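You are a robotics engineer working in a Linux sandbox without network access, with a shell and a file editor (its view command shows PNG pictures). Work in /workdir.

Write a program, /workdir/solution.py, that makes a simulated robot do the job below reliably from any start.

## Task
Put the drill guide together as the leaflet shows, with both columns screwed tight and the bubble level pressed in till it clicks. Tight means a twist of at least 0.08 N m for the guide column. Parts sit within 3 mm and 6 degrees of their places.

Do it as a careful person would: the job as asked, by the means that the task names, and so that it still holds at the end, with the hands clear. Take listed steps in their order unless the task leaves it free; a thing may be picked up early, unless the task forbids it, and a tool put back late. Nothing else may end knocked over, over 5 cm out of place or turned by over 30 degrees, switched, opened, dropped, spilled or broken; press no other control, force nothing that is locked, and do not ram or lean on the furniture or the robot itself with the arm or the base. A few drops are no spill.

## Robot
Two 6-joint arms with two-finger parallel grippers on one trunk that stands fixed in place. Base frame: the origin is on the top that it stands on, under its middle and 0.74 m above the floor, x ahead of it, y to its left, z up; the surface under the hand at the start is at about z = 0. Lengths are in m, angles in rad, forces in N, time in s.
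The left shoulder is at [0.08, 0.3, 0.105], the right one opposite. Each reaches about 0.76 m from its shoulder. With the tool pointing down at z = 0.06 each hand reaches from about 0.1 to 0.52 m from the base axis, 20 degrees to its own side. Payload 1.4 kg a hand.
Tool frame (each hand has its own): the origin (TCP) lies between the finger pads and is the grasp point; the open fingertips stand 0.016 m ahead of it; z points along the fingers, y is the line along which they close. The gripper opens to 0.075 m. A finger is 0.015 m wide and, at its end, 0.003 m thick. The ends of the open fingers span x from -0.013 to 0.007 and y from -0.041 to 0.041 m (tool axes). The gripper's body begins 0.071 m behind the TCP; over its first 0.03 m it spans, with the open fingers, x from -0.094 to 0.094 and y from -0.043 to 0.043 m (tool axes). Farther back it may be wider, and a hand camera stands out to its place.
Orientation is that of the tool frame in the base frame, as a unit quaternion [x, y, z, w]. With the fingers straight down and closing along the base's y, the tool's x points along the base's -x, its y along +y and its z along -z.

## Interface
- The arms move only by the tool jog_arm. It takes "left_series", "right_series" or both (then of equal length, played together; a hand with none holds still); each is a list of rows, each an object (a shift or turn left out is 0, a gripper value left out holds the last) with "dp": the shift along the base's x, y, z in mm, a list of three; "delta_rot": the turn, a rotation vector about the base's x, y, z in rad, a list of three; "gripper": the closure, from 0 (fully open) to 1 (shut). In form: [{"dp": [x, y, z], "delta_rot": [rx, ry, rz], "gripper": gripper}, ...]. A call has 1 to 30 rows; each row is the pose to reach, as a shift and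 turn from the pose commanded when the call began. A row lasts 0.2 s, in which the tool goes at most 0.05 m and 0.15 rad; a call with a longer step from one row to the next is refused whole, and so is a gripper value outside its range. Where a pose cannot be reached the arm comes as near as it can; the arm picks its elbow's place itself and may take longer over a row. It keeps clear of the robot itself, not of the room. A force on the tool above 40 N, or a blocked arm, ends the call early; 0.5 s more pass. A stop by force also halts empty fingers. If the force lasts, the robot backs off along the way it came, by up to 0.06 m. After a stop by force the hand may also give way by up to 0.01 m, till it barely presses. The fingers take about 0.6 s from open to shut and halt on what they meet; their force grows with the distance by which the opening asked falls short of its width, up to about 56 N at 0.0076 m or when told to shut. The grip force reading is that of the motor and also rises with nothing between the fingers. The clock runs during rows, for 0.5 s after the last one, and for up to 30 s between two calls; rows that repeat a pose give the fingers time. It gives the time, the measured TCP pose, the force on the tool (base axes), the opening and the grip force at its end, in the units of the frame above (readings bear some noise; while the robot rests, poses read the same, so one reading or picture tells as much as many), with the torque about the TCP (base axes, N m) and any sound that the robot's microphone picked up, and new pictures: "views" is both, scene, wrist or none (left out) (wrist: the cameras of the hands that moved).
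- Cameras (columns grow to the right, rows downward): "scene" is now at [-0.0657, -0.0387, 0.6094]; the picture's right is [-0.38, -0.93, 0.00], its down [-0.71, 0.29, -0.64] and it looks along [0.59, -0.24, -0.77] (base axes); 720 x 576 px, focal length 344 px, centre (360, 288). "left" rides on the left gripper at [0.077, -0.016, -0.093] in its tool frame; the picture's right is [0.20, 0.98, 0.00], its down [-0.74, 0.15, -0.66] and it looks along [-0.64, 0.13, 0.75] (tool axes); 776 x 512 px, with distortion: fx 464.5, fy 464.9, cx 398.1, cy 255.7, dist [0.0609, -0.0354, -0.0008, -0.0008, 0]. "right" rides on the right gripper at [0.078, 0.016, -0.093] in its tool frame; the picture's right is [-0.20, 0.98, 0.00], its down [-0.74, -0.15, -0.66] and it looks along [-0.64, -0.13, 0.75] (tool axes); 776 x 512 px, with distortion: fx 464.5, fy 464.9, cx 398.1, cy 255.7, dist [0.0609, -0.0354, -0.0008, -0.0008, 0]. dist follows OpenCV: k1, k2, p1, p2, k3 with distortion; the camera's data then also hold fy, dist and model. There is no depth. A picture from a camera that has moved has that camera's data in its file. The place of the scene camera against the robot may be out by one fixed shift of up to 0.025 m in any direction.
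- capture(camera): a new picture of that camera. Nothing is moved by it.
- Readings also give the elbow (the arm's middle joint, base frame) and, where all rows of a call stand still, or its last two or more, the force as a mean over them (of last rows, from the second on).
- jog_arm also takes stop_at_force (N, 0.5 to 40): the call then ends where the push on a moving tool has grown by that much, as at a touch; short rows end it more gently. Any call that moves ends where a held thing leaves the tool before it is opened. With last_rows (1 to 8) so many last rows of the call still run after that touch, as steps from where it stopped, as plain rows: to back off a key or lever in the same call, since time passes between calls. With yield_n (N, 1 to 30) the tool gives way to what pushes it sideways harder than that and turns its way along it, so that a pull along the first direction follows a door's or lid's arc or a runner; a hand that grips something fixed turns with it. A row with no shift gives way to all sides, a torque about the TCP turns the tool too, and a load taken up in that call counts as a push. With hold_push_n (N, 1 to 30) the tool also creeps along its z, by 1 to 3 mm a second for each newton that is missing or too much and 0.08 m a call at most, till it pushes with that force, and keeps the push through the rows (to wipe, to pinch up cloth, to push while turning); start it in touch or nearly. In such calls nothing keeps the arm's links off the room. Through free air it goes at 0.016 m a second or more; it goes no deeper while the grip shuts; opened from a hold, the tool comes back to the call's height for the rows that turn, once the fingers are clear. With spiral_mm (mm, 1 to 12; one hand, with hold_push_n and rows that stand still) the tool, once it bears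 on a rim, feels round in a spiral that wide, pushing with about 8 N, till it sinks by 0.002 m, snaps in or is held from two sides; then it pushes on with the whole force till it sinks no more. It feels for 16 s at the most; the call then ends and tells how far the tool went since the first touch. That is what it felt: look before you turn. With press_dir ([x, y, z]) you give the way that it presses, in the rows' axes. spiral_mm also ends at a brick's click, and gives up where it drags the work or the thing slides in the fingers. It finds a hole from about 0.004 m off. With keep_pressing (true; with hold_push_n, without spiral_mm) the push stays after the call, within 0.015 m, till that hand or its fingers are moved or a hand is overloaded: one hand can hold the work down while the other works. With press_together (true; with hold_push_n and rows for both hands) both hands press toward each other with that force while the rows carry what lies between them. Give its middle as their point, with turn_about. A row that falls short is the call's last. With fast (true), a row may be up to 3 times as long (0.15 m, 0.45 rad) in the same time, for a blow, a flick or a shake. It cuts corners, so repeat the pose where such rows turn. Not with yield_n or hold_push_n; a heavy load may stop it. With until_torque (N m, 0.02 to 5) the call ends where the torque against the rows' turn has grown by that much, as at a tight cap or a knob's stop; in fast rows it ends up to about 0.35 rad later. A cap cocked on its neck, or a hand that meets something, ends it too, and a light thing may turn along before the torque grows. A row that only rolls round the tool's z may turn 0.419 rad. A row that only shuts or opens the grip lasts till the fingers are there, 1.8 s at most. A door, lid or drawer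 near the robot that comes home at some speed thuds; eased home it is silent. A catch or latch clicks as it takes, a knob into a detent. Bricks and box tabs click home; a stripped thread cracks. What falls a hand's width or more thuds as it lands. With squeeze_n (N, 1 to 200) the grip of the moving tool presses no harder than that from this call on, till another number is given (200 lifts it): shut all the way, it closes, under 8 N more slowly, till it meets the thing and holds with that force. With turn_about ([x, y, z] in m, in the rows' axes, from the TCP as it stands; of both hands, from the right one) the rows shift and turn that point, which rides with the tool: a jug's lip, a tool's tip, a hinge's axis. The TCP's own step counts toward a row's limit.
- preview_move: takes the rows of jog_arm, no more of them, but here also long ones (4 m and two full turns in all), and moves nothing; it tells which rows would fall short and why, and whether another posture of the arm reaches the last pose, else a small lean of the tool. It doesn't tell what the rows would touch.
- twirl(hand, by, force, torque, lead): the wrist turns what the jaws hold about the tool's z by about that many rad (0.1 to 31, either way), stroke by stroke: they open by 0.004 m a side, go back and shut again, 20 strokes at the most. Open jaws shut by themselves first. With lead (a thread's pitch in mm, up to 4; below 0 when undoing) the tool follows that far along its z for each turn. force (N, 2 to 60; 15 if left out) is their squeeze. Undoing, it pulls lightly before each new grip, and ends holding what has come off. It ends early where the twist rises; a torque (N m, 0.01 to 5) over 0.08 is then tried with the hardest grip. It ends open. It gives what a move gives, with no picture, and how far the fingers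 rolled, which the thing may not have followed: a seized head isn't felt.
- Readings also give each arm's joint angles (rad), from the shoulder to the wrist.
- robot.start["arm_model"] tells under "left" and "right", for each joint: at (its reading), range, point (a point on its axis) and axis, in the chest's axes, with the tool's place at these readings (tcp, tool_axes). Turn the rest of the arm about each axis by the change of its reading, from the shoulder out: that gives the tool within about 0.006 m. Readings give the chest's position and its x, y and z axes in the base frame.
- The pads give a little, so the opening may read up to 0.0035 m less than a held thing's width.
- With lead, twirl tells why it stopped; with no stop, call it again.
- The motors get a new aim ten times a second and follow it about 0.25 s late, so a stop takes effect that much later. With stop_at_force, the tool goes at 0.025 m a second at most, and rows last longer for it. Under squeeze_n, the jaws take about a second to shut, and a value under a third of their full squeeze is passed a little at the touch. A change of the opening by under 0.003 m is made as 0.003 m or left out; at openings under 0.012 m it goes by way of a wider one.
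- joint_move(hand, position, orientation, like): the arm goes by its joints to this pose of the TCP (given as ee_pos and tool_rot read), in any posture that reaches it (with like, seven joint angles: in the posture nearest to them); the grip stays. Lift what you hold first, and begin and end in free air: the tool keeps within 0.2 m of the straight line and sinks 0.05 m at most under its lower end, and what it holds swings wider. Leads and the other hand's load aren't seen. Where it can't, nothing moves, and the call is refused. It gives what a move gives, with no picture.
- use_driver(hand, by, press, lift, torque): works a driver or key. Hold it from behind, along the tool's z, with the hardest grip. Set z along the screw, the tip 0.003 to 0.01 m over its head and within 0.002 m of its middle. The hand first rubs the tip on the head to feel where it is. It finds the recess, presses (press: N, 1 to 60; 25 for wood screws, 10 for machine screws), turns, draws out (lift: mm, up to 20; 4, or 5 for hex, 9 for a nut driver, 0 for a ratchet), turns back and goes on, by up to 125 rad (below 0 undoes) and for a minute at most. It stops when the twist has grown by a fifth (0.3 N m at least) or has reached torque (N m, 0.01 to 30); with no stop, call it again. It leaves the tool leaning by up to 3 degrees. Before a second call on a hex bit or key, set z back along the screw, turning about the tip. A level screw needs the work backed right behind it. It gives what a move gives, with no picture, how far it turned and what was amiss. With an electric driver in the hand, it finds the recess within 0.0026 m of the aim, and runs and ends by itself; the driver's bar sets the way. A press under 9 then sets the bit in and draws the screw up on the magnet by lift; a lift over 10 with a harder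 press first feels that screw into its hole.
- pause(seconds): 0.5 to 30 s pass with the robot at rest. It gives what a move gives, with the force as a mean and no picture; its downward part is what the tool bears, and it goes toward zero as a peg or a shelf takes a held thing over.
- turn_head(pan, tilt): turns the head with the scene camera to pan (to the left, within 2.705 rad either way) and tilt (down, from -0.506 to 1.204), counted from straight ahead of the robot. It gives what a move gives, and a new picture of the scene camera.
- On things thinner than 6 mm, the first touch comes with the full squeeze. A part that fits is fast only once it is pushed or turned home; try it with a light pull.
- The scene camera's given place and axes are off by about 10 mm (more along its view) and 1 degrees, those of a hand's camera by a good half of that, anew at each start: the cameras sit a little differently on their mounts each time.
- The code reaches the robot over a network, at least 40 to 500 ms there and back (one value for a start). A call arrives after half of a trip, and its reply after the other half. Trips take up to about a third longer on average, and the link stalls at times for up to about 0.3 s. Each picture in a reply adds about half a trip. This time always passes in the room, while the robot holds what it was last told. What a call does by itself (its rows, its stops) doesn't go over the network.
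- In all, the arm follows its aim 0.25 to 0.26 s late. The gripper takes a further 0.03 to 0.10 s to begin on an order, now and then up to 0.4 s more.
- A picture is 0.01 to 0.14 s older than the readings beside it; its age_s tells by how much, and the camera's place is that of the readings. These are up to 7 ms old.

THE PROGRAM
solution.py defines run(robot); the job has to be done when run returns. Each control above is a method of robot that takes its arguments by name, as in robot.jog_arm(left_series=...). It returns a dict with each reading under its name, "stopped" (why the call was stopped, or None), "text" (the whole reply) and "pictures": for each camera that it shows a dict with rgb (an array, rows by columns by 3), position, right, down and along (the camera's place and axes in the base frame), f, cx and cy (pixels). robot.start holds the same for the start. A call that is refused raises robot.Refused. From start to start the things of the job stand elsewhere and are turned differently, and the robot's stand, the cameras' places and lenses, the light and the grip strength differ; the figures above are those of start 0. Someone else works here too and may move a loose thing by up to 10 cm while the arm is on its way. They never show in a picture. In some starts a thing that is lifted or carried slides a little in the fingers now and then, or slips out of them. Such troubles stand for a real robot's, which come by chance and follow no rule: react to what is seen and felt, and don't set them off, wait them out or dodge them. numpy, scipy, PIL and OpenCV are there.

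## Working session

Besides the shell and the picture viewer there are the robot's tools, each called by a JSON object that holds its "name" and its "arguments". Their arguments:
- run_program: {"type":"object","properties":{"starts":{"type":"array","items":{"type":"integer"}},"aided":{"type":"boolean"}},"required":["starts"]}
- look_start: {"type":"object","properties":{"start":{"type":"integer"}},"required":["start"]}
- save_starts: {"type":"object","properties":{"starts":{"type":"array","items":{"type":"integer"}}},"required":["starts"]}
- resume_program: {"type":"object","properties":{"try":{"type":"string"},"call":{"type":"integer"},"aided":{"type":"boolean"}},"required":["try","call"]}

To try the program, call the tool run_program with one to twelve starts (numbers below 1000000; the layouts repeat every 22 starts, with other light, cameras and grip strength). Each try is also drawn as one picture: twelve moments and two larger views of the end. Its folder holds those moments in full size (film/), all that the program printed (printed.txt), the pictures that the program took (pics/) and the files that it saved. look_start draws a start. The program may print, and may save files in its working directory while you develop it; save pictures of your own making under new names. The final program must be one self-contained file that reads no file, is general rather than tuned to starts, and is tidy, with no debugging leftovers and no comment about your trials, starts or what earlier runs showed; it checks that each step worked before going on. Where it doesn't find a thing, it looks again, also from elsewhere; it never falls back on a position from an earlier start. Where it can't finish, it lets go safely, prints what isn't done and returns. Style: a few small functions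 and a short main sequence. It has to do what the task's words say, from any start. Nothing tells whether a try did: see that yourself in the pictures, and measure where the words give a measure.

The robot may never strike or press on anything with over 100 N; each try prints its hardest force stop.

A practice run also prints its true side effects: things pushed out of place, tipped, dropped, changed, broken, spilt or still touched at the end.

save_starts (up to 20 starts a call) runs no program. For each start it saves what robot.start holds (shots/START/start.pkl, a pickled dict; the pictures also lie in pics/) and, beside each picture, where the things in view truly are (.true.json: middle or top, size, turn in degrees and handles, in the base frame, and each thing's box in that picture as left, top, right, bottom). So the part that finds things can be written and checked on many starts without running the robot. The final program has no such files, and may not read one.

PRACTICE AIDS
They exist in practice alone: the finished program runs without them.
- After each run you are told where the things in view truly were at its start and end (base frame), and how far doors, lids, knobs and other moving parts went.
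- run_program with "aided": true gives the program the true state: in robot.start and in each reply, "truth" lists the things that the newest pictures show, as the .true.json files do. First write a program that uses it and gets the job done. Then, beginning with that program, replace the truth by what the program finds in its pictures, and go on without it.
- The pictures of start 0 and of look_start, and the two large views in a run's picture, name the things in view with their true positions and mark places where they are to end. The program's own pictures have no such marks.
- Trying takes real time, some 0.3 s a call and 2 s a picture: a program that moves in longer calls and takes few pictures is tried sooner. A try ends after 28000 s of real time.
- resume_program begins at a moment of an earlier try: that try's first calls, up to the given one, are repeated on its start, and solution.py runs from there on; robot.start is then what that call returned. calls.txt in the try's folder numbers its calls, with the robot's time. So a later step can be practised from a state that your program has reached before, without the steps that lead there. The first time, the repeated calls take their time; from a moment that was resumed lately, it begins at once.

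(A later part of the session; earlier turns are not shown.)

```bash
cd /workdir && cat src/a_geom.py src/b_shapes.py src/c_kit.py
```

```text
"""Puts the drill guide together with the right arm, guided by its hand camera.

Each picture is matched with a model of the kit, edge by edge. That gives the true pose of the
hand, of the parts and of the part in the fingers, so every move is aimed by what is seen.
"""
from collections import namedtuple

import cv2
import numpy as np
from scipy.spatial.transform import Rotation

MM = 0.001
DEG = np.pi / 180
UP = np.array([0.0, 0.0, 1.0])


class Trouble(Exception):
    """A step cannot be finished."""


# ---------------------------------------------------------------- poses

def rotation(vector):
    return cv2.Rodrigues(np.asarray(vector, float))[0]


def rotvec(matrix):
    return Rotation.from_matrix(matrix).as_rotvec()


def pose(place=(0, 0, 0), turn=np.eye(3)):
    result = np.eye(4)
    result[:3, :3], result[:3, 3] = turn, place
    return result


def upright(x, y, z, yaw=0.0):
    return pose((x, y, z), rotation(yaw * UP))


def inverse(frame):
    return pose(-frame[:3, :3].T @ frame[:3, 3], frame[:3, :3].T)


def carry(frame, points):
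    return np.asarray(points) @ frame[:3, :3].T + frame[:3, 3]


def unit(vectors):
    return vectors / (np.linalg.norm(vectors, axis=-1, keepdims=True) + 1e-12)


def heading(frame):
    return np.arctan2(frame[1, 0], frame[0, 0])


def between(start, end, share):
    """The pose at a share of the straight way from start to end."""
    turn = rotation(share * rotvec(end[:3, :3] @ start[:3, :3].T))
    return pose(start[:3, 3] + share * (end[:3, 3] - start[:3, 3]), turn @ start[:3, :3])


def apart(start, end):
    """The distance and the angle between two poses."""
    cosine = (np.trace(end[:3, :3] @ start[:3, :3].T) - 1) / 2
    return np.linalg.norm(end[:3, 3] - start[:3, 3]), np.arccos(np.clip(cosine, -1, 1))


def line(start, end, stride):
    """Poses along the straight way, the end included."""
    distance, angle = apart(start, end)
    count = int(max(distance / stride, angle / min(0.12, 6 * stride))) + 1
    return [between(start, end, k / count) for k in range(1, count + 1)]


def aim(azimuth, lean):
    """Tool axes: fingers down, leaned towards the azimuth, closing level and across it."""
    return rotation(azimuth * UP) @ rotation((0, -lean, 0)) @ np.diag([-1.0, 1.0, -1.0])


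# ---------------------------------------------------------------- shapes

# How the colour changes from inside a part to outside it; zero allows any change.
DARK, PALE, ANY = (0.58, 0.58, 0.58), (-0.58, -0.58, -0.58), (0.0, 0.0, 0.0)
TEAL, ORANGE, YELLOW = (0.85, -0.35, -0.35), (-0.6, 0.55, 0.55), (-0.4, -0.3, 0.9)


def edge_rows(points, along, outward, tint, comb=0.0):
    """Edge samples, one per row: point, tangent, outward direction, tint, coil pitch."""
    columns = [np.broadcast_to(c, points.shape) for c in (points, along, outward, tint)]
    return np.hstack(columns + [np.full((len(points), 1), comb)])


class Block:
    """An upright prism with rounded corners, given in mm; a rod if it is all corner."""

    def __init__(self, radius, low, high, tint, at=(0, 0), half=None, bevel=0.0, comb=0.0, gap=3.0):
        self.radius, self.low, self.high = radius * MM, low * MM, high * MM
        self.tint, self.bevel, self.comb, self.gap = tint, bevel * MM, comb * MM, gap * MM
        self.at = np.array(at) * MM
        self.core = np.array(half or (radius, radius)) * MM - self.radius
        self.rim, self.out = self.trace()
        angles = np.arange(24) * np.pi / 12
        walls = np.c_[np.cos(angles), np.sin(angles)]
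        self.faces = np.r_[np.c_[walls, np.zeros(24)], [UP, -UP]]
        self.extent = np.r_[walls @ self.at + np.abs(walls) @ self.core + self.radius, self.high, -self.low]

    def trace(self):
        """Points round the prism and their outward normals."""
        count = 4 * max(4, int(np.ceil(np.pi / 2 * self.radius / self.gap))) if self.radius else 0
        angles = (np.arange(count) + 0.5) * 2 * np.pi / max(count, 1)
        out = [np.c_[np.cos(angles), np.sin(angles)]]
        rim = [np.sign(out[0]) * self.core + self.radius * out[0]]
        for normal in np.r_[np.eye(2), -np.eye(2)]:
            span = np.abs(normal[::-1]) * self.core
            count = int(2 * span.max() / self.gap)
            steps = (np.arange(count)[:, None] + 0.5) * 2 / max(count, 1) - 1
            rim.append(normal * (self.core + self.radius) + steps * span)
            out.append(np.tile(normal, (count, 1)))
        return [np.pad(np.vstack(rows), ((0, 0), (0, 1))) for rows in ([r + self.at for r in rim], out)]

    def edges(self, eye):
        """The outline seen from the eye, and the creases of an unbevelled block."""
        rows = [self.sides(eye)]
        along = np.cross(UP, self.out)
        for height, sign in ((self.high, 1), (self.low, -1)):
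            points = self.rim + height * UP
            front = ((eye - points) * self.out).sum(1)
            above = sign * (eye[2] - height)
            flat = (np.abs(front) > abs(above))[:, None]
            points = points - self.bevel * np.where(flat, self.out, sign * UP)
            outward = unit(self.out + sign * UP)
            rows.append(edge_rows(points, along, outward, self.tint)[(front > 0) != (above > 0)])
            if above > 0 and not self.bevel:
                rows.append(edge_rows(points, along, outward, ANY)[front > 0])
        return np.vstack(rows)

    def sides(self, eye):
        count = max(2, int((self.high - self.low) / self.gap))
        heights = np.linspace(self.low + self.bevel + MM, self.high - self.bevel - MM, count)
        rows = []
        for sign in (1, -1):
            centre = self.at
            for _ in range(3):
                sight = eye[:2] - centre
                graze = np.arccos(min(0.99, self.radius / np.linalg.norm(sight)))
                angle = np.arctan2(sight[1], sight[0]) + sign * graze
                normal = np.array([np.cos(angle), np.sin(angle), 0.0])
                centre = self.at + np.sign(normal[:2]) * self.core
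            foot = np.r_[centre, 0] + self.radius * normal
            rows.append(edge_rows(foot + heights[:, None] * UP, UP, normal, self.tint, self.comb))
        return np.vstack(rows)

    def hides(self, eye, points, margin):
        """Whether the block, grown by the margin, lies between the eye and each point."""
        room = self.extent + margin - self.faces @ eye
        rate = (points - eye) @ self.faces.T
        cross = room / np.where(np.abs(rate) < 1e-9, 1e-9, rate)
        enter = np.where(rate < -1e-9, cross, 0).max(1)
        return enter < np.where(rate < -1e-9, 1, cross).min(1)

    def distance(self, points):
        level = np.linalg.norm(np.maximum(np.abs(points[:, :2] - self.at) - self.core, 0), axis=1) - self.radius
        upward = np.maximum(points[:, 2] - self.high, self.low - points[:, 2])
        return np.where((level > 0) & (upward > 0), np.hypot(level, upward), np.maximum(level, upward))


class Hole(Block):
    """The bevelled mouth of a bore in a top face."""

    def __init__(self, radius, height, at=(0, 0), bevel=0.8):
        super().__init__(radius, height - bevel, height, DARK, at, bevel=bevel, gap=2.0)

    def edges(self, eye):
        above = eye[2] - self.high
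        front = ((eye - self.rim) * self.out).sum(1)
        points = self.rim + np.where((front > above)[:, None], self.high * UP + self.bevel * self.out, self.low * UP)
        steep = above > 0.2 * np.linalg.norm(eye[:2] - self.at)
        return edge_rows(points, np.cross(UP, self.out), self.out, DARK)[:len(points) * steep]


class Body:
    """Something rigid, with its pose in its parent's frame."""

    def __init__(self, name, parent=None, local=np.eye(4), blocks=(), holes=()):
        self.name, self.parent, self.local = name, parent, local.copy()
        self.blocks, self.holes = blocks, holes

    @property
    def world(self):
        return self.parent.world @ self.local if self.parent else self.local

    def chain(self):
        return [self] + (self.parent.chain() if self.parent else [])

    def attach(self, parent, world=None):
        world = self.world if world is None else world
        self.parent, self.local = parent, inverse(parent.world) @ world if parent else world

    def edges(self, eye):
        """Edge samples in the body's frame that its own blocks leave in view."""
        rows = np.vstack([block.edges(eye) for block in self.blocks])
        for block in self.blocks:
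            rows = rows[~block.hides(eye, rows[:, :3], -0.5 * MM - block.bevel / 2)]
        return np.vstack([rows] + [hole.edges(eye) for hole in self.holes])

    def distance(self, points):
        points = carry(inverse(self.world), points)
        return np.min([block.distance(points) for block in self.blocks], axis=0)

    def skin(self):
        """Points all over the body's walls, in its own frame."""
        return np.vstack([block.rim[::int(7 * MM / block.gap)] + height * UP for block in self.blocks
                          for height in np.linspace(block.low, block.high, 2 + int(100 * (block.high - block.low)))])


class Fingers(Body):
    """Both fingers, in the tool's frame."""

    # outer root, outer knee, outer tip, near and far corner of the pad's tip, far and near corner of its root
    CORNERS = MM * np.array([[6.1, 23.9, -51.5], [6.1, 7.5, -12.4], [5.9, 2.7, 15.6], [4.9, 0.1, 15.5],
                             [-7.6, -0.4, 13.1], [-57.6, 2.7, -43.1], [4.7, 2.7, -50.9]])
    ROOT = MM * np.array([[10, 0, -62], [10, 28, -62], [-70, 0, -62], [-50, 28, -62], [10, 28, -48]])
    width = 0.075

    def placed(self, points, side):
        return (points + (0, self.width / 2, 0)) * (1, side, 1)

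    def hulls(self):
        parts = self.CORNERS[1:5], np.r_[self.CORNERS[[0, 1, 3, 4, 5, 6]], self.ROOT]
        return [self.placed(part, side) for part in parts for side in (1, -1)]

    def edges(self, eye):
        rows = []
        for side in (1, -1):
            corners = self.placed(self.CORNERS, side)
            lines = [(0, 1, 14), (1, 2, 6), (2, 3, 2)]
            if side * eye[1] < self.width / 2 - 4 * MM:
                lines += [(3, 4, 4), (4, 5, 16)]
            for first, last, count in lines:
                start, along = corners[first], corners[last] - corners[first]
                outward = unit(np.cross(along, start - eye))
                outward *= np.sign(outward @ (start - corners.mean(0)))
                points = start + np.linspace(0.12, 0.88, count)[:, None] * along
                rows.append(edge_rows(points, unit(along), outward, DARK))
        return np.vstack(rows)


# ---------------------------------------------------------------- the kit (mm)

BOARD_TOP, PLATE_TOP, STUD_TOP, LEAFLET_FOOT = 12, 30, 42, 140
STUDS, PIN_HOLES, RECESS = ((48, 0), (-48, 0)), ((24, 36), (-24, 36)), (0, -34)

SHAPES = {
    "board": ([Block(0, 1, BOARD_TOP, PALE, half=(250, 110), gap=6),
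               Block(4, BOARD_TOP, 21, DARK, (-215, -62), (17, 17)),
               Block(4, BOARD_TOP, 26, DARK, (-140, -61), (38, 13))], []),
    "base": ([Block(10, 13.3, PLATE_TOP, TEAL, half=(75, 50))]
             + [Block(4, PLATE_TOP, STUD_TOP, ANY, at, bevel=1.5) for at in STUDS],
             [Hole(9.3, PLATE_TOP, at) for at in ((0, 0), RECESS)] + [Hole(6.3, PLATE_TOP, at) for at in PIN_HOLES]),
    "bushing": ([Block(9, 0, 15, YELLOW, bevel=1.0, gap=2), Block(12.8, 15, 27, YELLOW, bevel=0.6, gap=2)],
                [Hole(4.3, 27, bevel=1.7)]),
    "pin": ([Block(5.9, 0, 42, DARK, bevel=0.9, gap=1.5)], []),
    "level": ([Block(8.9, 0, 15, YELLOW, bevel=0.8, gap=1.5)], []),
    "column": ([Block(8, 0, 150, ANY, bevel=1.2, gap=2)], []),
    "spring": ([Block(11.4, 1, 70, DARK, bevel=0.8, comb=5.5, gap=2)], []),
    "carriage": ([Block(12.5, 0, 24, ORANGE, half=(66, 19))], [Hole(8.3, 24, at) for at in STUDS + ((0, 0),)]),
    "stand": ([Block(25.9, 0, 62, ANY)], []),
    "spindle": ([Block(4, 0, 62, DARK, bevel=2.0, gap=2), Block(8, 62, 91, ANY, bevel=0.8, gap=2),
                 Block(14, 91, 99, DARK, bevel=0.8, gap=2), Block(10.2, 95, 126.5, DARK, bevel=0.8, gap=6)], []),
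}

# Where the parts are packed on the board: only the places to look at first.
PACKING = {"base": [(0, 30, 12)], "bushing": [(-215, -62, 12)], "pin": [(-117, -62, 12), (-163, -62, 12)],
           "level": [(140, -68, 12)], "column": [(-150, 65, 12), (-225, 65, 12)],
           "spring": [(-123, 2, 12), (-188, 2, 12)], "carriage": [(180, -12, 12)],
           "stand": [(200, 68, 12)], "spindle": [(200, 68, 16)]}


class Kit:
    """The board and all the parts."""

    def __init__(self):
        self.board = Body("board", None, np.eye(4), *SHAPES["board"])
        self.parts = {name: [Body(name, self.board, pose(np.array(at) * MM), *SHAPES[name]) for at in places]
                      for name, places in PACKING.items()}
        self.base = self.parts["base"][0]
        self.bodies = [self.board] + [part for parts in self.parts.values() for part in parts]

    def clearance(self, tools, spheres, ignore=()):
        """For each tool pose, the gap from the spheres to the table, the leaflet's side and the bodies."""
        tools = np.array(tools)
        points = (spheres[:, :3] @ tools[:, :3, :3].transpose(0, 2, 1) + tools[:, None, :3, 3]).reshape(-1, 3)
        _, y, z = carry(inverse(self.board.world), points).T
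        gaps = [z, LEAFLET_FOOT * MM + 0.36 * z - y] + [b.distance(points) for b in self.bodies if b not in ignore]
        return (np.min(gaps, axis=0).reshape(len(tools), -1) - spheres[:, 3]).min(1)
```

```bash
cd /workdir && cat src/d_vision.py src/e_arm.py
```

```text
# ---------------------------------------------------------------- seeing

def sample(image, pixels):
    pixels = pixels.astype(np.float32)
    return cv2.remap(image, pixels[..., 0], pixels[..., 1], cv2.INTER_LINEAR, borderMode=cv2.BORDER_REPLICATE)


def doubt(tilt, yaw, across, height):
    """How far a pose may be off: about its x, y and z in degrees, then along them in mm."""
    return np.array([tilt * DEG, tilt * DEG, yaw * DEG, across * MM, across * MM, height * MM]) + 1e-7


class View:
    """An undistorted picture of the hand camera, and the fitting of bodies to it."""

    def __init__(self, picture, camera, fingers):
        self.camera, self.fingers = camera, fingers
        self.focal = np.array([picture["f"], picture.get("fy", picture["f"])])
        self.centre = np.array([picture["cx"], picture["cy"]])
        lens = np.array([[self.focal[0], 0, self.centre[0]], [0, self.focal[1], self.centre[1]], [0, 0, 1]])
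        bend = np.array(picture.get("dist", np.zeros(5)))
        rgb = cv2.undistort(picture["rgb"], lens, bend)
        self.rgb = cv2.GaussianBlur(rgb.astype(np.float32), (0, 0), 0.7)
        self.frame = (cv2.undistort(np.full(rgb.shape[:2], 255, np.uint8), lens, bend) == 255).astype(np.uint8)
        self.frame = cv2.erode(self.frame, np.ones((9, 9)), borderValue=0)
        self.frame[-50:] = 0
        self.clear = self.frame * (1 - self.finger_mask())
        self.support = {}

    def project(self, points):
        return np.clip(points[..., :2] / np.maximum(points[..., 2:], MM) * self.focal + self.centre, -5000, 5000)

    def finger_mask(self):
        mask = np.zeros_like(self.frame)
        for hull in self.fingers.hulls():
            pixels = self.project(carry(inverse(self.camera.local), hull))
            cv2.fillConvexPoly(mask, cv2.convexHull(np.int32(np.round(pixels))), 1)
        return cv2.dilate(mask, np.ones((7, 7)))

    def outline(self, body, others):
        """The body's edge samples that are in sight."""
        eye = self.camera.world[:3, 3]
        rows = body.edges(carry(inverse(body.world), eye))
        if not len(rows):
            return rows
        points = carry(inverse(self.camera.world) @ body.world, rows[:, :3])
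        free = self.frame if body is self.fingers else self.clear
        rows = rows[(points[:, 2] > 0.02) & (sample(free, self.project(points)[None])[0] > 0)]
        for other in others:
            if other is not body and len(rows):
                into = inverse(other.world)
                points = carry(into @ body.world, rows[:, :3])
                margin = -0.7 * MM if other.name in ("board", "base") else 0.7 * MM
                rows = rows[~np.any([b.hides(carry(into, eye), points, margin) for b in other.blocks], axis=0)]
        return rows

    def pixels(self, body, rows):
        """Where edge samples lie in the picture, their outward normals, and pixels per metre along them."""
        to_camera = inverse(self.camera.world) @ body.world
        pixels, ahead, outside = (self.project(carry(to_camera, rows[:, :3] + 1e-4 * step))
                                  for step in (0, rows[:, 3:6], rows[:, 6:9]))
        normals = unit((ahead - pixels)[:, ::-1] * (1, -1))
        normals *= np.where(((outside - pixels) * normals).sum(1) < 0, -1, 1)[:, None]
        return pixels, normals, np.linalg.norm(ahead - pixels, axis=1) * 1e4

    def match(self, body, rows, reach):
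        """The nearest fitting edge across each sample: its pixel, the normal and a weight."""
        pixels, normals, scale = self.pixels(body, rows)
        steps = np.arange(-reach - 2, reach + 2.1, 0.5)
        line = pixels[:, None] + normals[:, None] * steps[None, :, None]
        along = normals[:, None, ::-1] * (1, -1)
        if rows[:, 12].any():
            pitch = (rows[:, 12] * scale)[:, None, None]
            profile = np.min([sample(self.rgb, line + k * pitch * along) for k in np.linspace(-0.5, 0.5, 9)], axis=0)
        else:
            profile = np.mean([sample(self.rgb, line + k * along) for k in (-1.5, 0, 1.5)], axis=0)
        change, steps = profile[:, 2:] - profile[:, :-2], steps[1:-1]
        tinted = np.maximum(np.einsum("ijk,ik->ij", change, rows[:, 9:12]), 0)
        slope = np.where(rows[:, 9:12].any(1)[:, None], tinted, np.linalg.norm(change, axis=2))
        peaks = (slope[:, 1:-1] >= slope[:, :-2]) & (slope[:, 1:-1] > slope[:, 2:])
        best = (slope[:, 1:-1] * peaks * np.exp(-0.5 * (steps[1:-1] / reach) ** 2)).argmax(1) + 1
        index = np.arange(len(rows))
        before, top, after = (slope[index, best + k] for k in (-1, 0, 1))
        offset = steps[best] + np.clip(0.25 * (before - after) / np.minimum(before - 2 * top + after, -1e-6), -1, 1)
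        contrast = top * peaks[index, best - 1] / (profile[index, best + 1].mean(1) + 20)
        return pixels + normals * offset[:, None], normals, np.clip((contrast - 0.02) / 0.08, 0, 1)

    def misfit(self, body, rows, found, normals, movers):
        """Each sample's distance from its edge in pixels, and how it changes as the movers move."""
        points = carry(body.world, rows[:, :3])
        seen = carry(inverse(self.camera.world), points)
        error = ((self.project(seen) - found) * normals).sum(1)
        pull = normals * self.focal / seen[:, 2:]
        pull = np.c_[pull, -(pull * seen[:, :2]).sum(1) / seen[:, 2]] @ self.camera.world[:3, :3].T
        rates = np.zeros((len(rows), 6 * len(movers)))
        for k, mover in enumerate(movers):
            sign = (mover in body.chain()) - (mover in self.camera.chain())
            if sign:
                local = pull @ mover.world[:3, :3]
                rates[:, 6 * k:6 * k + 6] = sign * np.c_[np.cross(carry(inverse(mover.world), points), local), local]
        return error, rates

    def fit(self, bodies, doubts, reaches, others=None):
        """Moves the doubted bodies so that the edges of the bodies lie on those of the picture."""
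        others = bodies if others is None else others
        movers = list(doubts)
        start = [mover.local for mover in movers]
        prior = np.concatenate([doubts[mover] for mover in movers]) ** -2
        shift = np.zeros(len(prior))
        for reach in reaches:
            outlines = [(body, self.outline(body, others)) for body in bodies]
            matches = [(body, rows, *self.match(body, rows, reach)) for body, rows in outlines if len(rows)]
            spread = max(0.6, reach / 4)
            for _ in range(4):
                stiffness, push = np.diag(prior), prior * shift
                for body, rows, found, normals, weight in matches:
                    error, rates = self.misfit(body, rows, found, normals, movers)
                    weight = weight / (spread ** 2 + error ** 2) / (1 + (error / spread / 3) ** 2) / 3
                    stiffness = stiffness + rates.T @ (rates * weight[:, None])
                    push = push + rates.T @ (error * weight)
                shift = shift - np.linalg.solve(stiffness, push)
                for mover, local, step in zip(movers, start, shift.reshape(-1, 6)):
                    mover.local = local @ pose(step[3:], rotation(step[:3]))
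        self.support.update({body: (0, 0.0) for body in bodies})
        for body, rows, found, normals, weight in matches:
            hits = (np.abs(self.misfit(body, rows, found, normals, [])[0]) < 1.2) & (weight > 0.1)
            self.support[body] = len(rows), hits.mean()

    def shows(self, body, share=0.55):
        count, hits = self.support.get(body, (0, 0.0))
        return count >= 15 and hits >= share

    def scan(self, body, others, span, yaws=(0.0,), step=3 * MM):
        """The level pose near the body's own at which its outline best parts the colours, and that score."""
        tint = np.array(body.blocks[0].tint, np.float32)
        shade = cv2.GaussianBlur(np.log(self.rgb + 12) @ tint, (0, 0), 1.5)
        eye, to_camera = self.camera.world[:3, 3], inverse(self.camera.world)
        ticks = np.arange(-int(span / step), int(span / step) + 1) * step
        shifts = np.stack(np.meshgrid(ticks, ticks, [0.0]), -1).reshape(-1, 3)
        tiles = np.round(shifts / 0.04)
        best = -np.inf, body.world
        for yaw in yaws:
            for tile in np.unique(tiles, axis=0):
                turned = body.world @ upright(0, 0, 0, yaw)
                near = shifts[(tiles == tile).all(1)]
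                rows = body.edges(carry(inverse(turned), eye - near.mean(0)))
                rows = rows[(rows[:, 9:12].astype(np.float32) == tint).all(1)]
                rows = rows[::max(1, len(rows) // 60)]
                points, along = carry(turned, rows[:, :3]), rows[:, 3:6] @ turned[:3, :3].T
                across = unit(np.cross(along, points + near.mean(0) - eye))
                across *= np.sign((across * (rows[:, 6:9] @ turned[:3, :3].T)).sum(1))[:, None]
                inside, outside = (self.project(carry(to_camera, points + side * step * across + near[:, None]))
                                   for side in (-0.8, 0.8))
                seen = sample(self.clear, inside) * sample(self.clear, outside)
                gain = np.clip((sample(shade, outside) - sample(shade, inside)) / 0.35, -0.5, 1) * seen
                score = gain.sum(1) / (0.6 * seen.sum(1) + 0.4 * len(rows))
                if score.max() > best[0]:
                    best = score.max(), pose(near[score.argmax()]) @ turned
        return best


# ---------------------------------------------------------------- the arm

JOINTS = [0, 1, 3, 4, 5, 6]
FULL_OPENING = 0.075
CAMERA_BODY = np.array([86, 16, -102]) * MM


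# Slices through a finger (mm): tool z, x of its far edge, thickness.
FINGER_SLICES = ((14, -7, 3), (10, -10, 3.5), (5, -15, 4.5), (0, -19, 5.5), (-6, -25, 6.5), (-12, -30, 7.5),
                 (-20, -37, 11), (-30, -46, 15), (-40, -58, 19), (-52, -94, 24))


def hand_spheres(opening):
    """Spheres that cover the hand, one per row: centre in the tool's frame, radius."""
    rows = [(x, side * (opening / MM + thick) / 2, z, thick / 2) for z, far, thick in FINGER_SLICES for side in (1, -1)
            for x in np.linspace(6 - thick / 2, far + thick / 2, int((6 - far) / max(thick / 2, 4)) + 1)]
    rails = [(x, y, -83, 12) for x in np.linspace(-82, 0, 8) for y in np.linspace(-33, 33, 7)]
    wrist = [(-44, 0, z, 33) for z in range(-110, -200, -20)] + [(-44, 0, -220, 50)]
    camera = [(x, 12, x / 6 - 118, 9) for x in range(-10, 70, 12)] + [(86, 16, -102, 24)]
    return np.array(rows + rails + wrist + camera) * MM


class Linkage:
    """The right arm's joints."""

    def __init__(self, start):
        model, chest = start["arm_model"]["right"], np.array(start["chest position"])
        self.zero, self.limits = np.array(model["at"])[JOINTS], np.array(model["range"])[JOINTS]
        self.points, self.axes = np.array(model["point"])[JOINTS] + chest, unit(np.array(model["axis"])[JOINTS])
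        self.tool = pose(model["tcp"] + chest, Rotation.from_matrix(np.array(model["tool_axes"]).T).as_matrix())

    def forward(self, angles):
        """The tool's pose, and a point on each joint's axis with that axis."""
        link, points, axes = np.eye(4), [], []
        for point, axis, angle in zip(self.points, self.axes, angles - self.zero):
            points.append(carry(link, point))
            axes.append(link[:3, :3] @ axis)
            turn = rotation(axis * angle)
            link = link @ pose(point - turn @ point, turn)
        return link @ self.tool, np.array(points), np.array(axes)

    def solve(self, goal, angles):
        """Joint angles for a tool pose and their least distance from a limit, below zero if out of reach."""
        for _ in range(40):
            tool, points, axes = self.forward(angles)
            error = np.r_[goal[:3, 3] - tool[:3, 3], rotvec(goal[:3, :3] @ tool[:3, :3].T)]
            if np.abs(error).max() < 1e-4:
                upper_arm = np.linspace(points[1], points[2], 20)
                room = np.linalg.norm(upper_arm - carry(tool, CAMERA_BODY), axis=1).min() - 0.04
                return angles, min(*(angles - self.limits[:, 0]), *(self.limits[:, 1] - angles), 6 * room)
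            rates = np.r_[np.cross(axes, tool[:3, 3] - points).T, axes.T]
            step = np.linalg.solve(rates.T @ rates + 1e-5 * np.eye(6), rates.T @ error)
            angles = angles + step * min(1, 0.4 / np.abs(step).max())
        return angles, -1.0


class Arm:
    """Moves the right hand. `tool` is its true pose: the reading, corrected by the latest picture."""

    def __init__(self, robot):
        self.robot, self.linkage = robot, Linkage(robot.start)
        self.tool = Body("tool")
        self.fingers = Fingers("fingers", self.tool)
        self.offset, self.skew, self.clicks = np.zeros(3), np.eye(3), 0
        self.take(robot.start)
        picture = robot.start["pictures"]["right"]
        axes = Rotation.from_matrix(np.array([picture["right"], picture["down"], picture["along"]]).T)
        self.camera = Body("camera", self.tool, inverse(self.read) @ pose(picture["position"], axes.as_matrix()))

    def take(self, reply):
        self.reply = reply
        self.read = pose(reply["right_ee_pos"], Rotation.from_quat(reply["right_tool_rot"]).as_matrix())
        self.angles = np.array(reply["right_joint angles"])[JOINTS]
        self.clicks += "snap" in reply.get("text", "")
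        self.fingers.width = reply["right_width"]
        self.tool.local = pose(self.read[:3, 3] + self.offset, self.skew @ self.read[:3, :3])

    def learn(self):
        """Keeps the difference between the seen and the read pose for the moves to come."""
        self.offset = self.tool.local[:3, 3] - self.read[:3, 3]
        self.skew = self.tool.local[:3, :3] @ self.read[:3, :3].T

    def as_read(self, goal):
        return pose(goal[:3, 3] - self.offset, self.skew.T @ goal[:3, :3])

    def picture(self):
        return View(self.robot.capture(camera="right")["pictures"]["right"], self.camera, self.fingers)

    def jog(self, rows, **options):
        self.take(self.robot.jog_arm(right_series=rows, **options))
        return not self.reply["stopped"]

    def leeway(self, goals):
        """How near the joints come to a limit at these true poses, below zero if one is out of reach."""
        angles, least = self.angles, np.inf
        for goal in goals:
            angles, margin = self.linkage.solve(self.as_read(goal), angles)
            least = min(least, margin)
            if least < 0:
                break
        return least

    def rows(self, start, poses):
        return [{"dp": list((p[:3, 3] - start[:3, 3]) / MM), "delta_rot": list(rotvec(p[:3, :3] @ start[:3, :3].T))}
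                for p in poses]

    def clears_body(self, goals):
        """Whether the robot would take these true poses without meeting itself."""
        rows = self.rows(self.read, [self.as_read(goal) for goal in goals])
        return "robot's body" not in self.robot.preview_move(right_series=rows)["text"]

    def move(self, *goals, stride=0.025, **options):
        """Takes the tool through true poses; tells whether nothing stopped it."""
        poses = [self.tool.world]
        for goal in goals:
            poses += line(poses[-1], goal, stride)
        if self.leeway(poses[1:]) < 0:
            raise Trouble("a pose is out of reach")
        poses = [self.as_read(p) for p in poses]
        for first in range(0, len(poses) - 1, 29):
            rows = self.rows(poses[first], poses[first + 1:first + 30])
            if not self.jog(rows + rows[-1:], **options):
                return False
        return True

    def shift(self, vector, **options):
        return self.move(pose(vector) @ self.tool.world, **options)

    def open(self, width):
        self.jog([{"gripper": float(np.clip(1 - width / FULL_OPENING, 0, 1))}] * 2)

    def grip(self, force):
        self.jog([{"gripper": 1.0}] * 4, squeeze_n=force)
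```

```bash
cd /workdir && cat src/f_cell.py src/g_steps.py
```

```text
# ---------------------------------------------------------------- hand and eye together

SURVEY = (((0.41, -0.13, 0.12), 80, 10), ((0.35, -0.16, 0.12), 85, 5), ((0.26, -0.18, 0.12), 85, 5))
BERTH = 16 * MM
IN_PADS = np.array([0.3 * DEG, 0.7 * DEG, 0.3 * DEG, 0.4 * MM, 0.15 * MM, 0.4 * MM])


class Cell:
    """The arm and the kit, and what is known of them."""

    def __init__(self, robot):
        self.arm, self.kit = Arm(robot), Kit()
        self.pads = Body("pads", self.arm.tool)
        self.wanted, self.held, self.grasp = None, None, None
        self.dice = np.random.default_rng(0)

    def survey(self):
        arm, kit = self.arm, self.kit
        arm.move(pose((0.40, -0.22, 0.13), aim(60 * DEG, 10 * DEG)))
        seen, read = [], []
        for place, azimuth, lean in SURVEY:
            arm.move(pose(place, aim(azimuth * DEG, lean * DEG)))
            if not seen:
                arm.picture().fit([arm.fingers], {arm.camera: doubt(0.5, 0.5, 4, 8)}, (40, 30, 20, 12, 6, 4, 3, 2), [])
                view = arm.picture()
                kit.board.local = upright(0.405, -0.135, 0)
                _, found = view.scan(kit.base, [], 0.12, np.arange(-12, 13, 4) * DEG, 5 * MM)
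                kit.board.local = found @ inverse(kit.base.local)
                view.fit([kit.base], {arm.tool: doubt(4, 4, 4, 4), kit.board: doubt(0, 3, 10, 0)}, (25, 20, 12, 8, 5, 3, 2))
                arm.learn()
            self.look(wide=True)
            seen.append(arm.tool.world[:3, 3])
            read.append(arm.read[:3, 3])
            self.align(np.array(seen), np.array(read))

    def align(self, seen, read):
        """Turns and shifts the map so that the seen places of the tool agree with the read ones."""
        a, b = ((p - p.mean(0)) @ (1, 1j, 0) for p in (seen, read))
        turn = upright(0, 0, 0, np.angle(np.vdot(a, b) + 1e-9))
        change = pose((read.mean(0) - carry(turn, seen.mean(0))) * (1, 1, 0)) @ turn
        for body in (self.kit.board, self.arm.tool):
            body.local = change @ body.local
        self.arm.learn()

    def look(self, wide=False, doubts=None):
        arm, kit = self.arm, self.kit
        view = arm.picture()
        loose = {b: doubt(0, 0.5, 0.7, 0) for b in (kit.base, self.wanted) if b and b.parent is kit.board}
        loose[arm.tool] = doubt(1, 1, 6, 4) if wide else doubt(0.6, 0.6, 2, 2)
        if self.held:
            self.pads.local = self.grasp
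            loose[self.pads] = IN_PADS
        loose.update(doubts or {})
        if wide:
            view.fit(kit.bodies, {arm.tool: loose[arm.tool]}, (30, 22, 16, 10))
        view.fit(kit.bodies, loose, (10, 7, 4, 3, 2))
        arm.learn()
        return view

    def clasp(self, part, point, across):
        """Ties a part to the hand, with its gripped point midway between the pads and square to them."""
        local = inverse(self.arm.tool.world) @ part.world
        self.grasp = self.pads.local = pose(carry(local, point) * (1, 0, 1))
        square = rotation(np.cross(local[:3, :3] @ across, (0, 1, 0))) @ local[:3, :3]
        self.held, part.parent, part.local = part, self.pads, pose(-square @ point, square)

    def in_hand(self):
        return inverse(self.arm.tool.world) @ self.held.world

    def spheres(self):
        """Spheres that cover the hand and what it holds."""
        spheres = hand_spheres(self.arm.fingers.width)
        if self.held:
            return np.r_[spheres, np.pad(carry(self.in_hand(), self.held.skin()), ((0, 0), (0, 1)))]
        return spheres

    def near(self, tool, spread):
        """A random pose near the given one, mostly higher and nearer to the arm."""
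        lean = 0 if self.held else self.dice.uniform(-2, 6) * spread
        turn = rotation(self.dice.normal(0, 5 * spread) * UP) @ tool[:3, :3] @ rotation((0, -lean, 0))
        return pose(tool[:3, 3] + self.dice.normal((-0.3, -0.5, 0.6), 1.0) * spread, turn)

    def route(self, goal):
        """A way to the goal that is in reach and gives everything a berth, grown from both ends."""
        spheres, ends = self.spheres(), np.array([self.arm.tool.world, goal])
        gaps = self.kit.clearance(ends, spheres, [self.held])

        def free(start, end):
            poses = np.array(line(start, end, 0.008))
            away = np.linalg.norm(poses[:, None, :3, 3] - ends[:, :3, 3], axis=2)
            need = np.minimum(BERTH, (gaps - MM + 0.15 * away).min(1))
            return (self.kit.clearance(poses, spheres, [self.held]) >= need).all() and self.arm.leeway(poses[::-2]) > 0.02

        trees, sample = ([[ends[0]]], [[ends[1]]]), goal
        for count in range(600):
            ways = [min(tree, key=lambda way: np.dot(apart(way[-1], sample), (1, 0.1))) for tree in trees]
            links = [free(way[-1], sample) for way in ways]
            if all(links):
                way, short = ways[0] + [sample] + ways[1][::-1], [ends[0]]
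                while len(way) > 1:
                    way = way[next((k for k in range(len(way) - 1, 1, -1) if free(way[0], way[k])), 1):]
                    short.append(way[0])
                return short[1:]
            for tree, way, link in zip(trees, ways, links):
                tree += [way + [sample]] * int(link)
            start, end = (tree[self.dice.integers(len(tree))][-1] for tree in trees)
            sample = self.near(between(start, end, self.dice.choice([0, 0.3, 0.5, 0.7, 1])), min(0.05, 0.02 + count * MM))
        raise Trouble("no clear way was found")

    def travel(self, goal):
        for waypoint in self.route(goal):
            if not self.arm.move(waypoint):
                raise Trouble("the arm was stopped on its way")
        return self.look(wide=True)

    def ease(self, tools, opening, ignore):
        """How well tool poses suit, from 1 at best to below 0: by reach and by the room round the hand."""
        reach = self.arm.leeway(tools) / 0.25
        if reach < 0:
            return -9
        spheres = hand_spheres(opening)
        spheres[spheres[:, 2] > -15 * MM, 3] -= 10 * MM
        return min(1, reach, self.kit.clearance(tools, spheres, ignore).min() / (12 * MM))


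# ---------------------------------------------------------------- taking and fitting parts

# In mm, degrees and N: the point gripped on the part, its place ahead of the tool's origin, the leans of the tool that
# suit, the part's width, the squeeze, and the lift that frees it from its packing.
Grip = namedtuple("Grip", "point depth leans width force lift")
GRIPS = {"bushing": Grip((0, 0, 23.5), 9, (5, 12, 20), 25, 30, 25),
         "pin": Grip((0, 0, 33), 6, (15, 20, 25), 12, 30, 30),
         "level": Grip((0, 0, 13), 10, (20, 25), 18, 30, 20),
         "column": Grip((0, 0, 71), 8, (26, 30), 16, 35, 25),
         "spring": Grip((0, 0, 54), 6, (45, 50), 23, 20, 25),
         "carriage": Grip((-36, 0, 17), 6, (32, 36), 38, 55, 20),
         "spindle": Grip((0, 0, 110), 7, (55, 58, 62), 19, 40, 64)}

# A place on the base in mm: where, and the height of the part's foot as it enters, as it is let go, and at home.
Seat = namedtuple("Seat", "at mouth rest home")
AZIMUTHS = np.arange(-30, 121, 10)
BACK = np.array([0.65, 0.0, -0.76])


def hold(part, azimuth, lean):
    """The tool's pose in the frame of the part that it grips."""
    grip = GRIPS[part.name]
    return pose(np.array(grip.point) * MM, aim(azimuth * DEG, lean * DEG)) @ pose((MM, 0, -grip.depth * MM))


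def backed(tool, distance):
    """The tool's pose drawn back along its camera's line of sight."""
    return tool @ pose(BACK * distance * MM)


def opening(part):
    return (GRIPS[part.name].width + 18) * MM


def seated(cell, seat, height, yaw=0.0):
    return cell.kit.base.world @ upright(*np.array([*seat.at, height]) * MM, yaw)


def place(cell, part, seat):
    """Where the part's foot is from the seat's axis and the base's underside, in mm."""
    return carry(inverse(seated(cell, seat, 0)), part.world[:3, 3]) / MM


def best_yaw(cell, part, grasp, seat):
    """The part's turn at which the hand has most room at the seat, and how well that suits."""
    options = []
    around = [b for b in cell.kit.bodies if b is part or b.name == "column" and b.distance(seated(cell, seat, 100)[None, :3, 3]) < 0]
    for azimuth in [0] if part.name == "carriage" else AZIMUTHS:
        yaw = 0 if part.name == "carriage" else azimuth * DEG - np.arctan2(grasp[1, 2], grasp[0, 2])
        above, down = (seated(cell, seat, height, yaw) @ grasp for height in (seat.mouth + 18, seat.rest))
        ease = cell.ease([above, down, backed(down, 25), backed(down, 50)], opening(part), around)
        options.append((ease - 0.002 * abs(azimuth - 75), yaw))
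    return max(options)


def best_grasp(cell, part, seat):
    """The hold on the part that suits best, both where it is and at its seat."""
    grip, options = GRIPS[part.name], []
    for rank, lean in enumerate(grip.leans):
        there = best_yaw(cell, part, hold(part, 0, lean), seat)[0]
        for azimuth in [0] if part.name == "carriage" else AZIMUTHS - heading(part.world) / DEG:
            tool = part.world @ hold(part, azimuth, lean)
            way = [backed(tool, 45), backed(tool, 22), tool, pose(grip.lift * MM * UP) @ tool]
            here = cell.ease(way, opening(part), [part]) - 0.002 * abs(azimuth - 75)
            options.append((min(here, there) + 0.2 * here - 0.1 * rank, way))
    for ease, way in sorted(options, key=lambda option: -option[0]):
        if ease > -0.3 and cell.arm.clears_body(way):
            return inverse(part.world) @ way[2]
    raise Trouble(f"the hand has no room at the {part.name}")


def pick(cell, part, seat):
    arm, grip = cell.arm, GRIPS[part.name]
    grasp = best_grasp(cell, part, seat)
    cell.wanted = part
    arm.open(opening(part))
    cell.travel(backed(part.world @ grasp, 45))
    for distance in (22, 0):
        arm.move(backed(part.world @ grasp, distance), stride=0.012)
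        if not cell.look().shows(part, 0.4):
            raise Trouble(f"the {part.name} is not where it was")
    arm.grip(grip.force)
    cell.look(doubts={part: doubt(1, 1, 1, 0.3)})
    cell.clasp(part, np.array(grip.point) * MM, grasp[:3, 1])
    arm.shift(grip.lift * MM * UP, stride=0.01)
    cell.look()


def check_hold(cell, part):
    if abs(cell.arm.fingers.width / MM - GRIPS[part.name].width) > 4:
        raise Trouble(f"the {part.name} is not in the hand")


def insert(cell, part, seat):
    arm = cell.arm
    yaw = best_yaw(cell, part, inverse(cell.in_hand()), seat)[1]

    def goal(height):
        return seated(cell, seat, height, yaw) @ inverse(cell.in_hand())

    check_hold(cell, part)
    if part.name == "spindle":
        cell.travel(backed(goal(seat.mouth - 40), 110))
    cell.travel(goal(seat.mouth + 18))
    for share in (1, 0.6, 0.6, 0.6, 0.6):
        check_hold(cell, part)
        arm.move(between(arm.tool.world, goal(seat.mouth + 3), share), stride=0.008)
        cell.look()
        if np.hypot(*place(cell, part, seat)[:2]) < 0.6:
            break
    for _ in range(14):
        height = place(cell, part, seat)[2]
        if height < seat.rest + 1:
            return
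        step = 8 if height > seat.mouth - 3 else 20
        arm.move(goal(max(height - step, seat.rest - 1.5)), stride=0.004, stop_at_force=15)
        cell.look()
        if place(cell, part, seat)[2] > height - 0.7:
            return


def let_go(cell, part, seat, height):
    cell.arm.open(opening(part))
    yaw = heading(inverse(cell.kit.base.world) @ part.world)
    part.attach(cell.kit.base, seated(cell, seat, height, 0 if part.name == "carriage" else yaw))
    cell.held = None


def withdraw(cell, part, loose):
    for distance in (25, 25):
        cell.arm.move(backed(cell.arm.tool.world, distance), stride=0.012)
        view = cell.look(doubts={part: loose})
    return view


def fit_part(cell, part, seat):
    pick(cell, part, seat)
    insert(cell, part, seat)
    let_go(cell, part, seat, seat.home)
    withdraw(cell, part, doubt(0.3, 0.3, 0.1, 0.5))


def press_level(cell, level, seat):
    arm = cell.arm
    arm.open(0.003)

    def above(height):
        return pose(seated(cell, seat, seat.home + 15 + height)[:3, 3], aim(75 * DEG, 0)) @ pose((0, 0, -15.5 * MM))

    cell.travel(above(15))
    arm.move(above(4), stride=0.008)
    cell.look()
    arm.move(above(1), stride=0.008)
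    for _ in range(10):
        if arm.clicks or not arm.jog([{"dp": [0, 0, -3]}] * 2):
            break
    arm.move(above(20))
    arm.open(0.05)
    level.attach(cell.kit.base, seated(cell, seat, 24))
    cell.look(doubts={level: doubt(0, 0, 0.1, 1)})
    if not arm.clicks:
        raise Trouble("the level did not click")


def screw(cell, column, seat):
    arm = cell.arm

    def around(azimuths):
        foot = pose(column.world[:3, 3] + 4 * MM * UP)
        return [foot @ hold(column, azimuth, 28) for azimuth in azimuths]

    stroke, stops = np.linspace(80, -10, 14), 0
    arm.move(*around(stroke[:1]), stride=0.01)
    for count in range(30):
        cell.look(doubts={column: doubt(0, 0, 0, 0.6)})
        down = place(cell, column, seat)[2] < seat.home + 0.7
        arm.move(*around(stroke[:1]), stride=0.008)
        arm.grip(40 if down else 18)
        free = arm.move(*around(stroke[1:]), **({"until_torque": 0.14} if down else {}))
        stops = 0 if free else stops + 1
        arm.open(0.03)
        now = np.arctan2(*arm.tool.world[1::-1, 2]) / DEG
        arm.move(*around(np.linspace(now, stroke[0], 14)[1:]))
        if stops == 2:
            break
    withdraw(cell, column, doubt(0, 0, 0, 0.3))
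    if stops < 2:
        raise Trouble("the column is not tight")


def fit_column(cell, column, at):
    seat = Seat(at, STUD_TOP, 36, PLATE_TOP)
    pick(cell, column, seat)
    insert(cell, column, seat)
    let_go(cell, column, seat, seat.rest)
    screw(cell, column, seat)


def set_aside(cell, carriage):
    aside = Seat((85, -105), 0, 0, 0)
    pick(cell, carriage, aside)
    insert(cell, carriage, aside)
    let_go(cell, carriage, aside, 0)
    carriage.attach(cell.kit.board)
    withdraw(cell, carriage, doubt(0, 2, 2, 0))


def assemble(cell):
    parts = cell.kit.parts
    carriage, level = parts["carriage"][0], parts["level"][0]
    cell.survey()
    fit_part(cell, parts["bushing"][0], Seat((0, 0), PLATE_TOP, 15, 15))
    for pin, at in zip(parts["pin"], PIN_HOLES):
        fit_part(cell, pin, Seat(at, PLATE_TOP, 16, 16))
    fit_part(cell, level, Seat(RECESS, PLATE_TOP, 28, 28))
    press_level(cell, level, Seat(RECESS, PLATE_TOP, 28, 28))
    set_aside(cell, carriage)
    for column, at in zip(parts["column"], STUDS):
        fit_column(cell, column, at)
    for spring, at in zip(parts["spring"], STUDS):
        fit_part(cell, spring, Seat(at, 180, 42, PLATE_TOP))
    fit_part(cell, carriage, Seat((0, 0), 180, 100, 100))
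    fit_part(cell, parts["spindle"][0], Seat((0, 0), 124, 33, 33))
```

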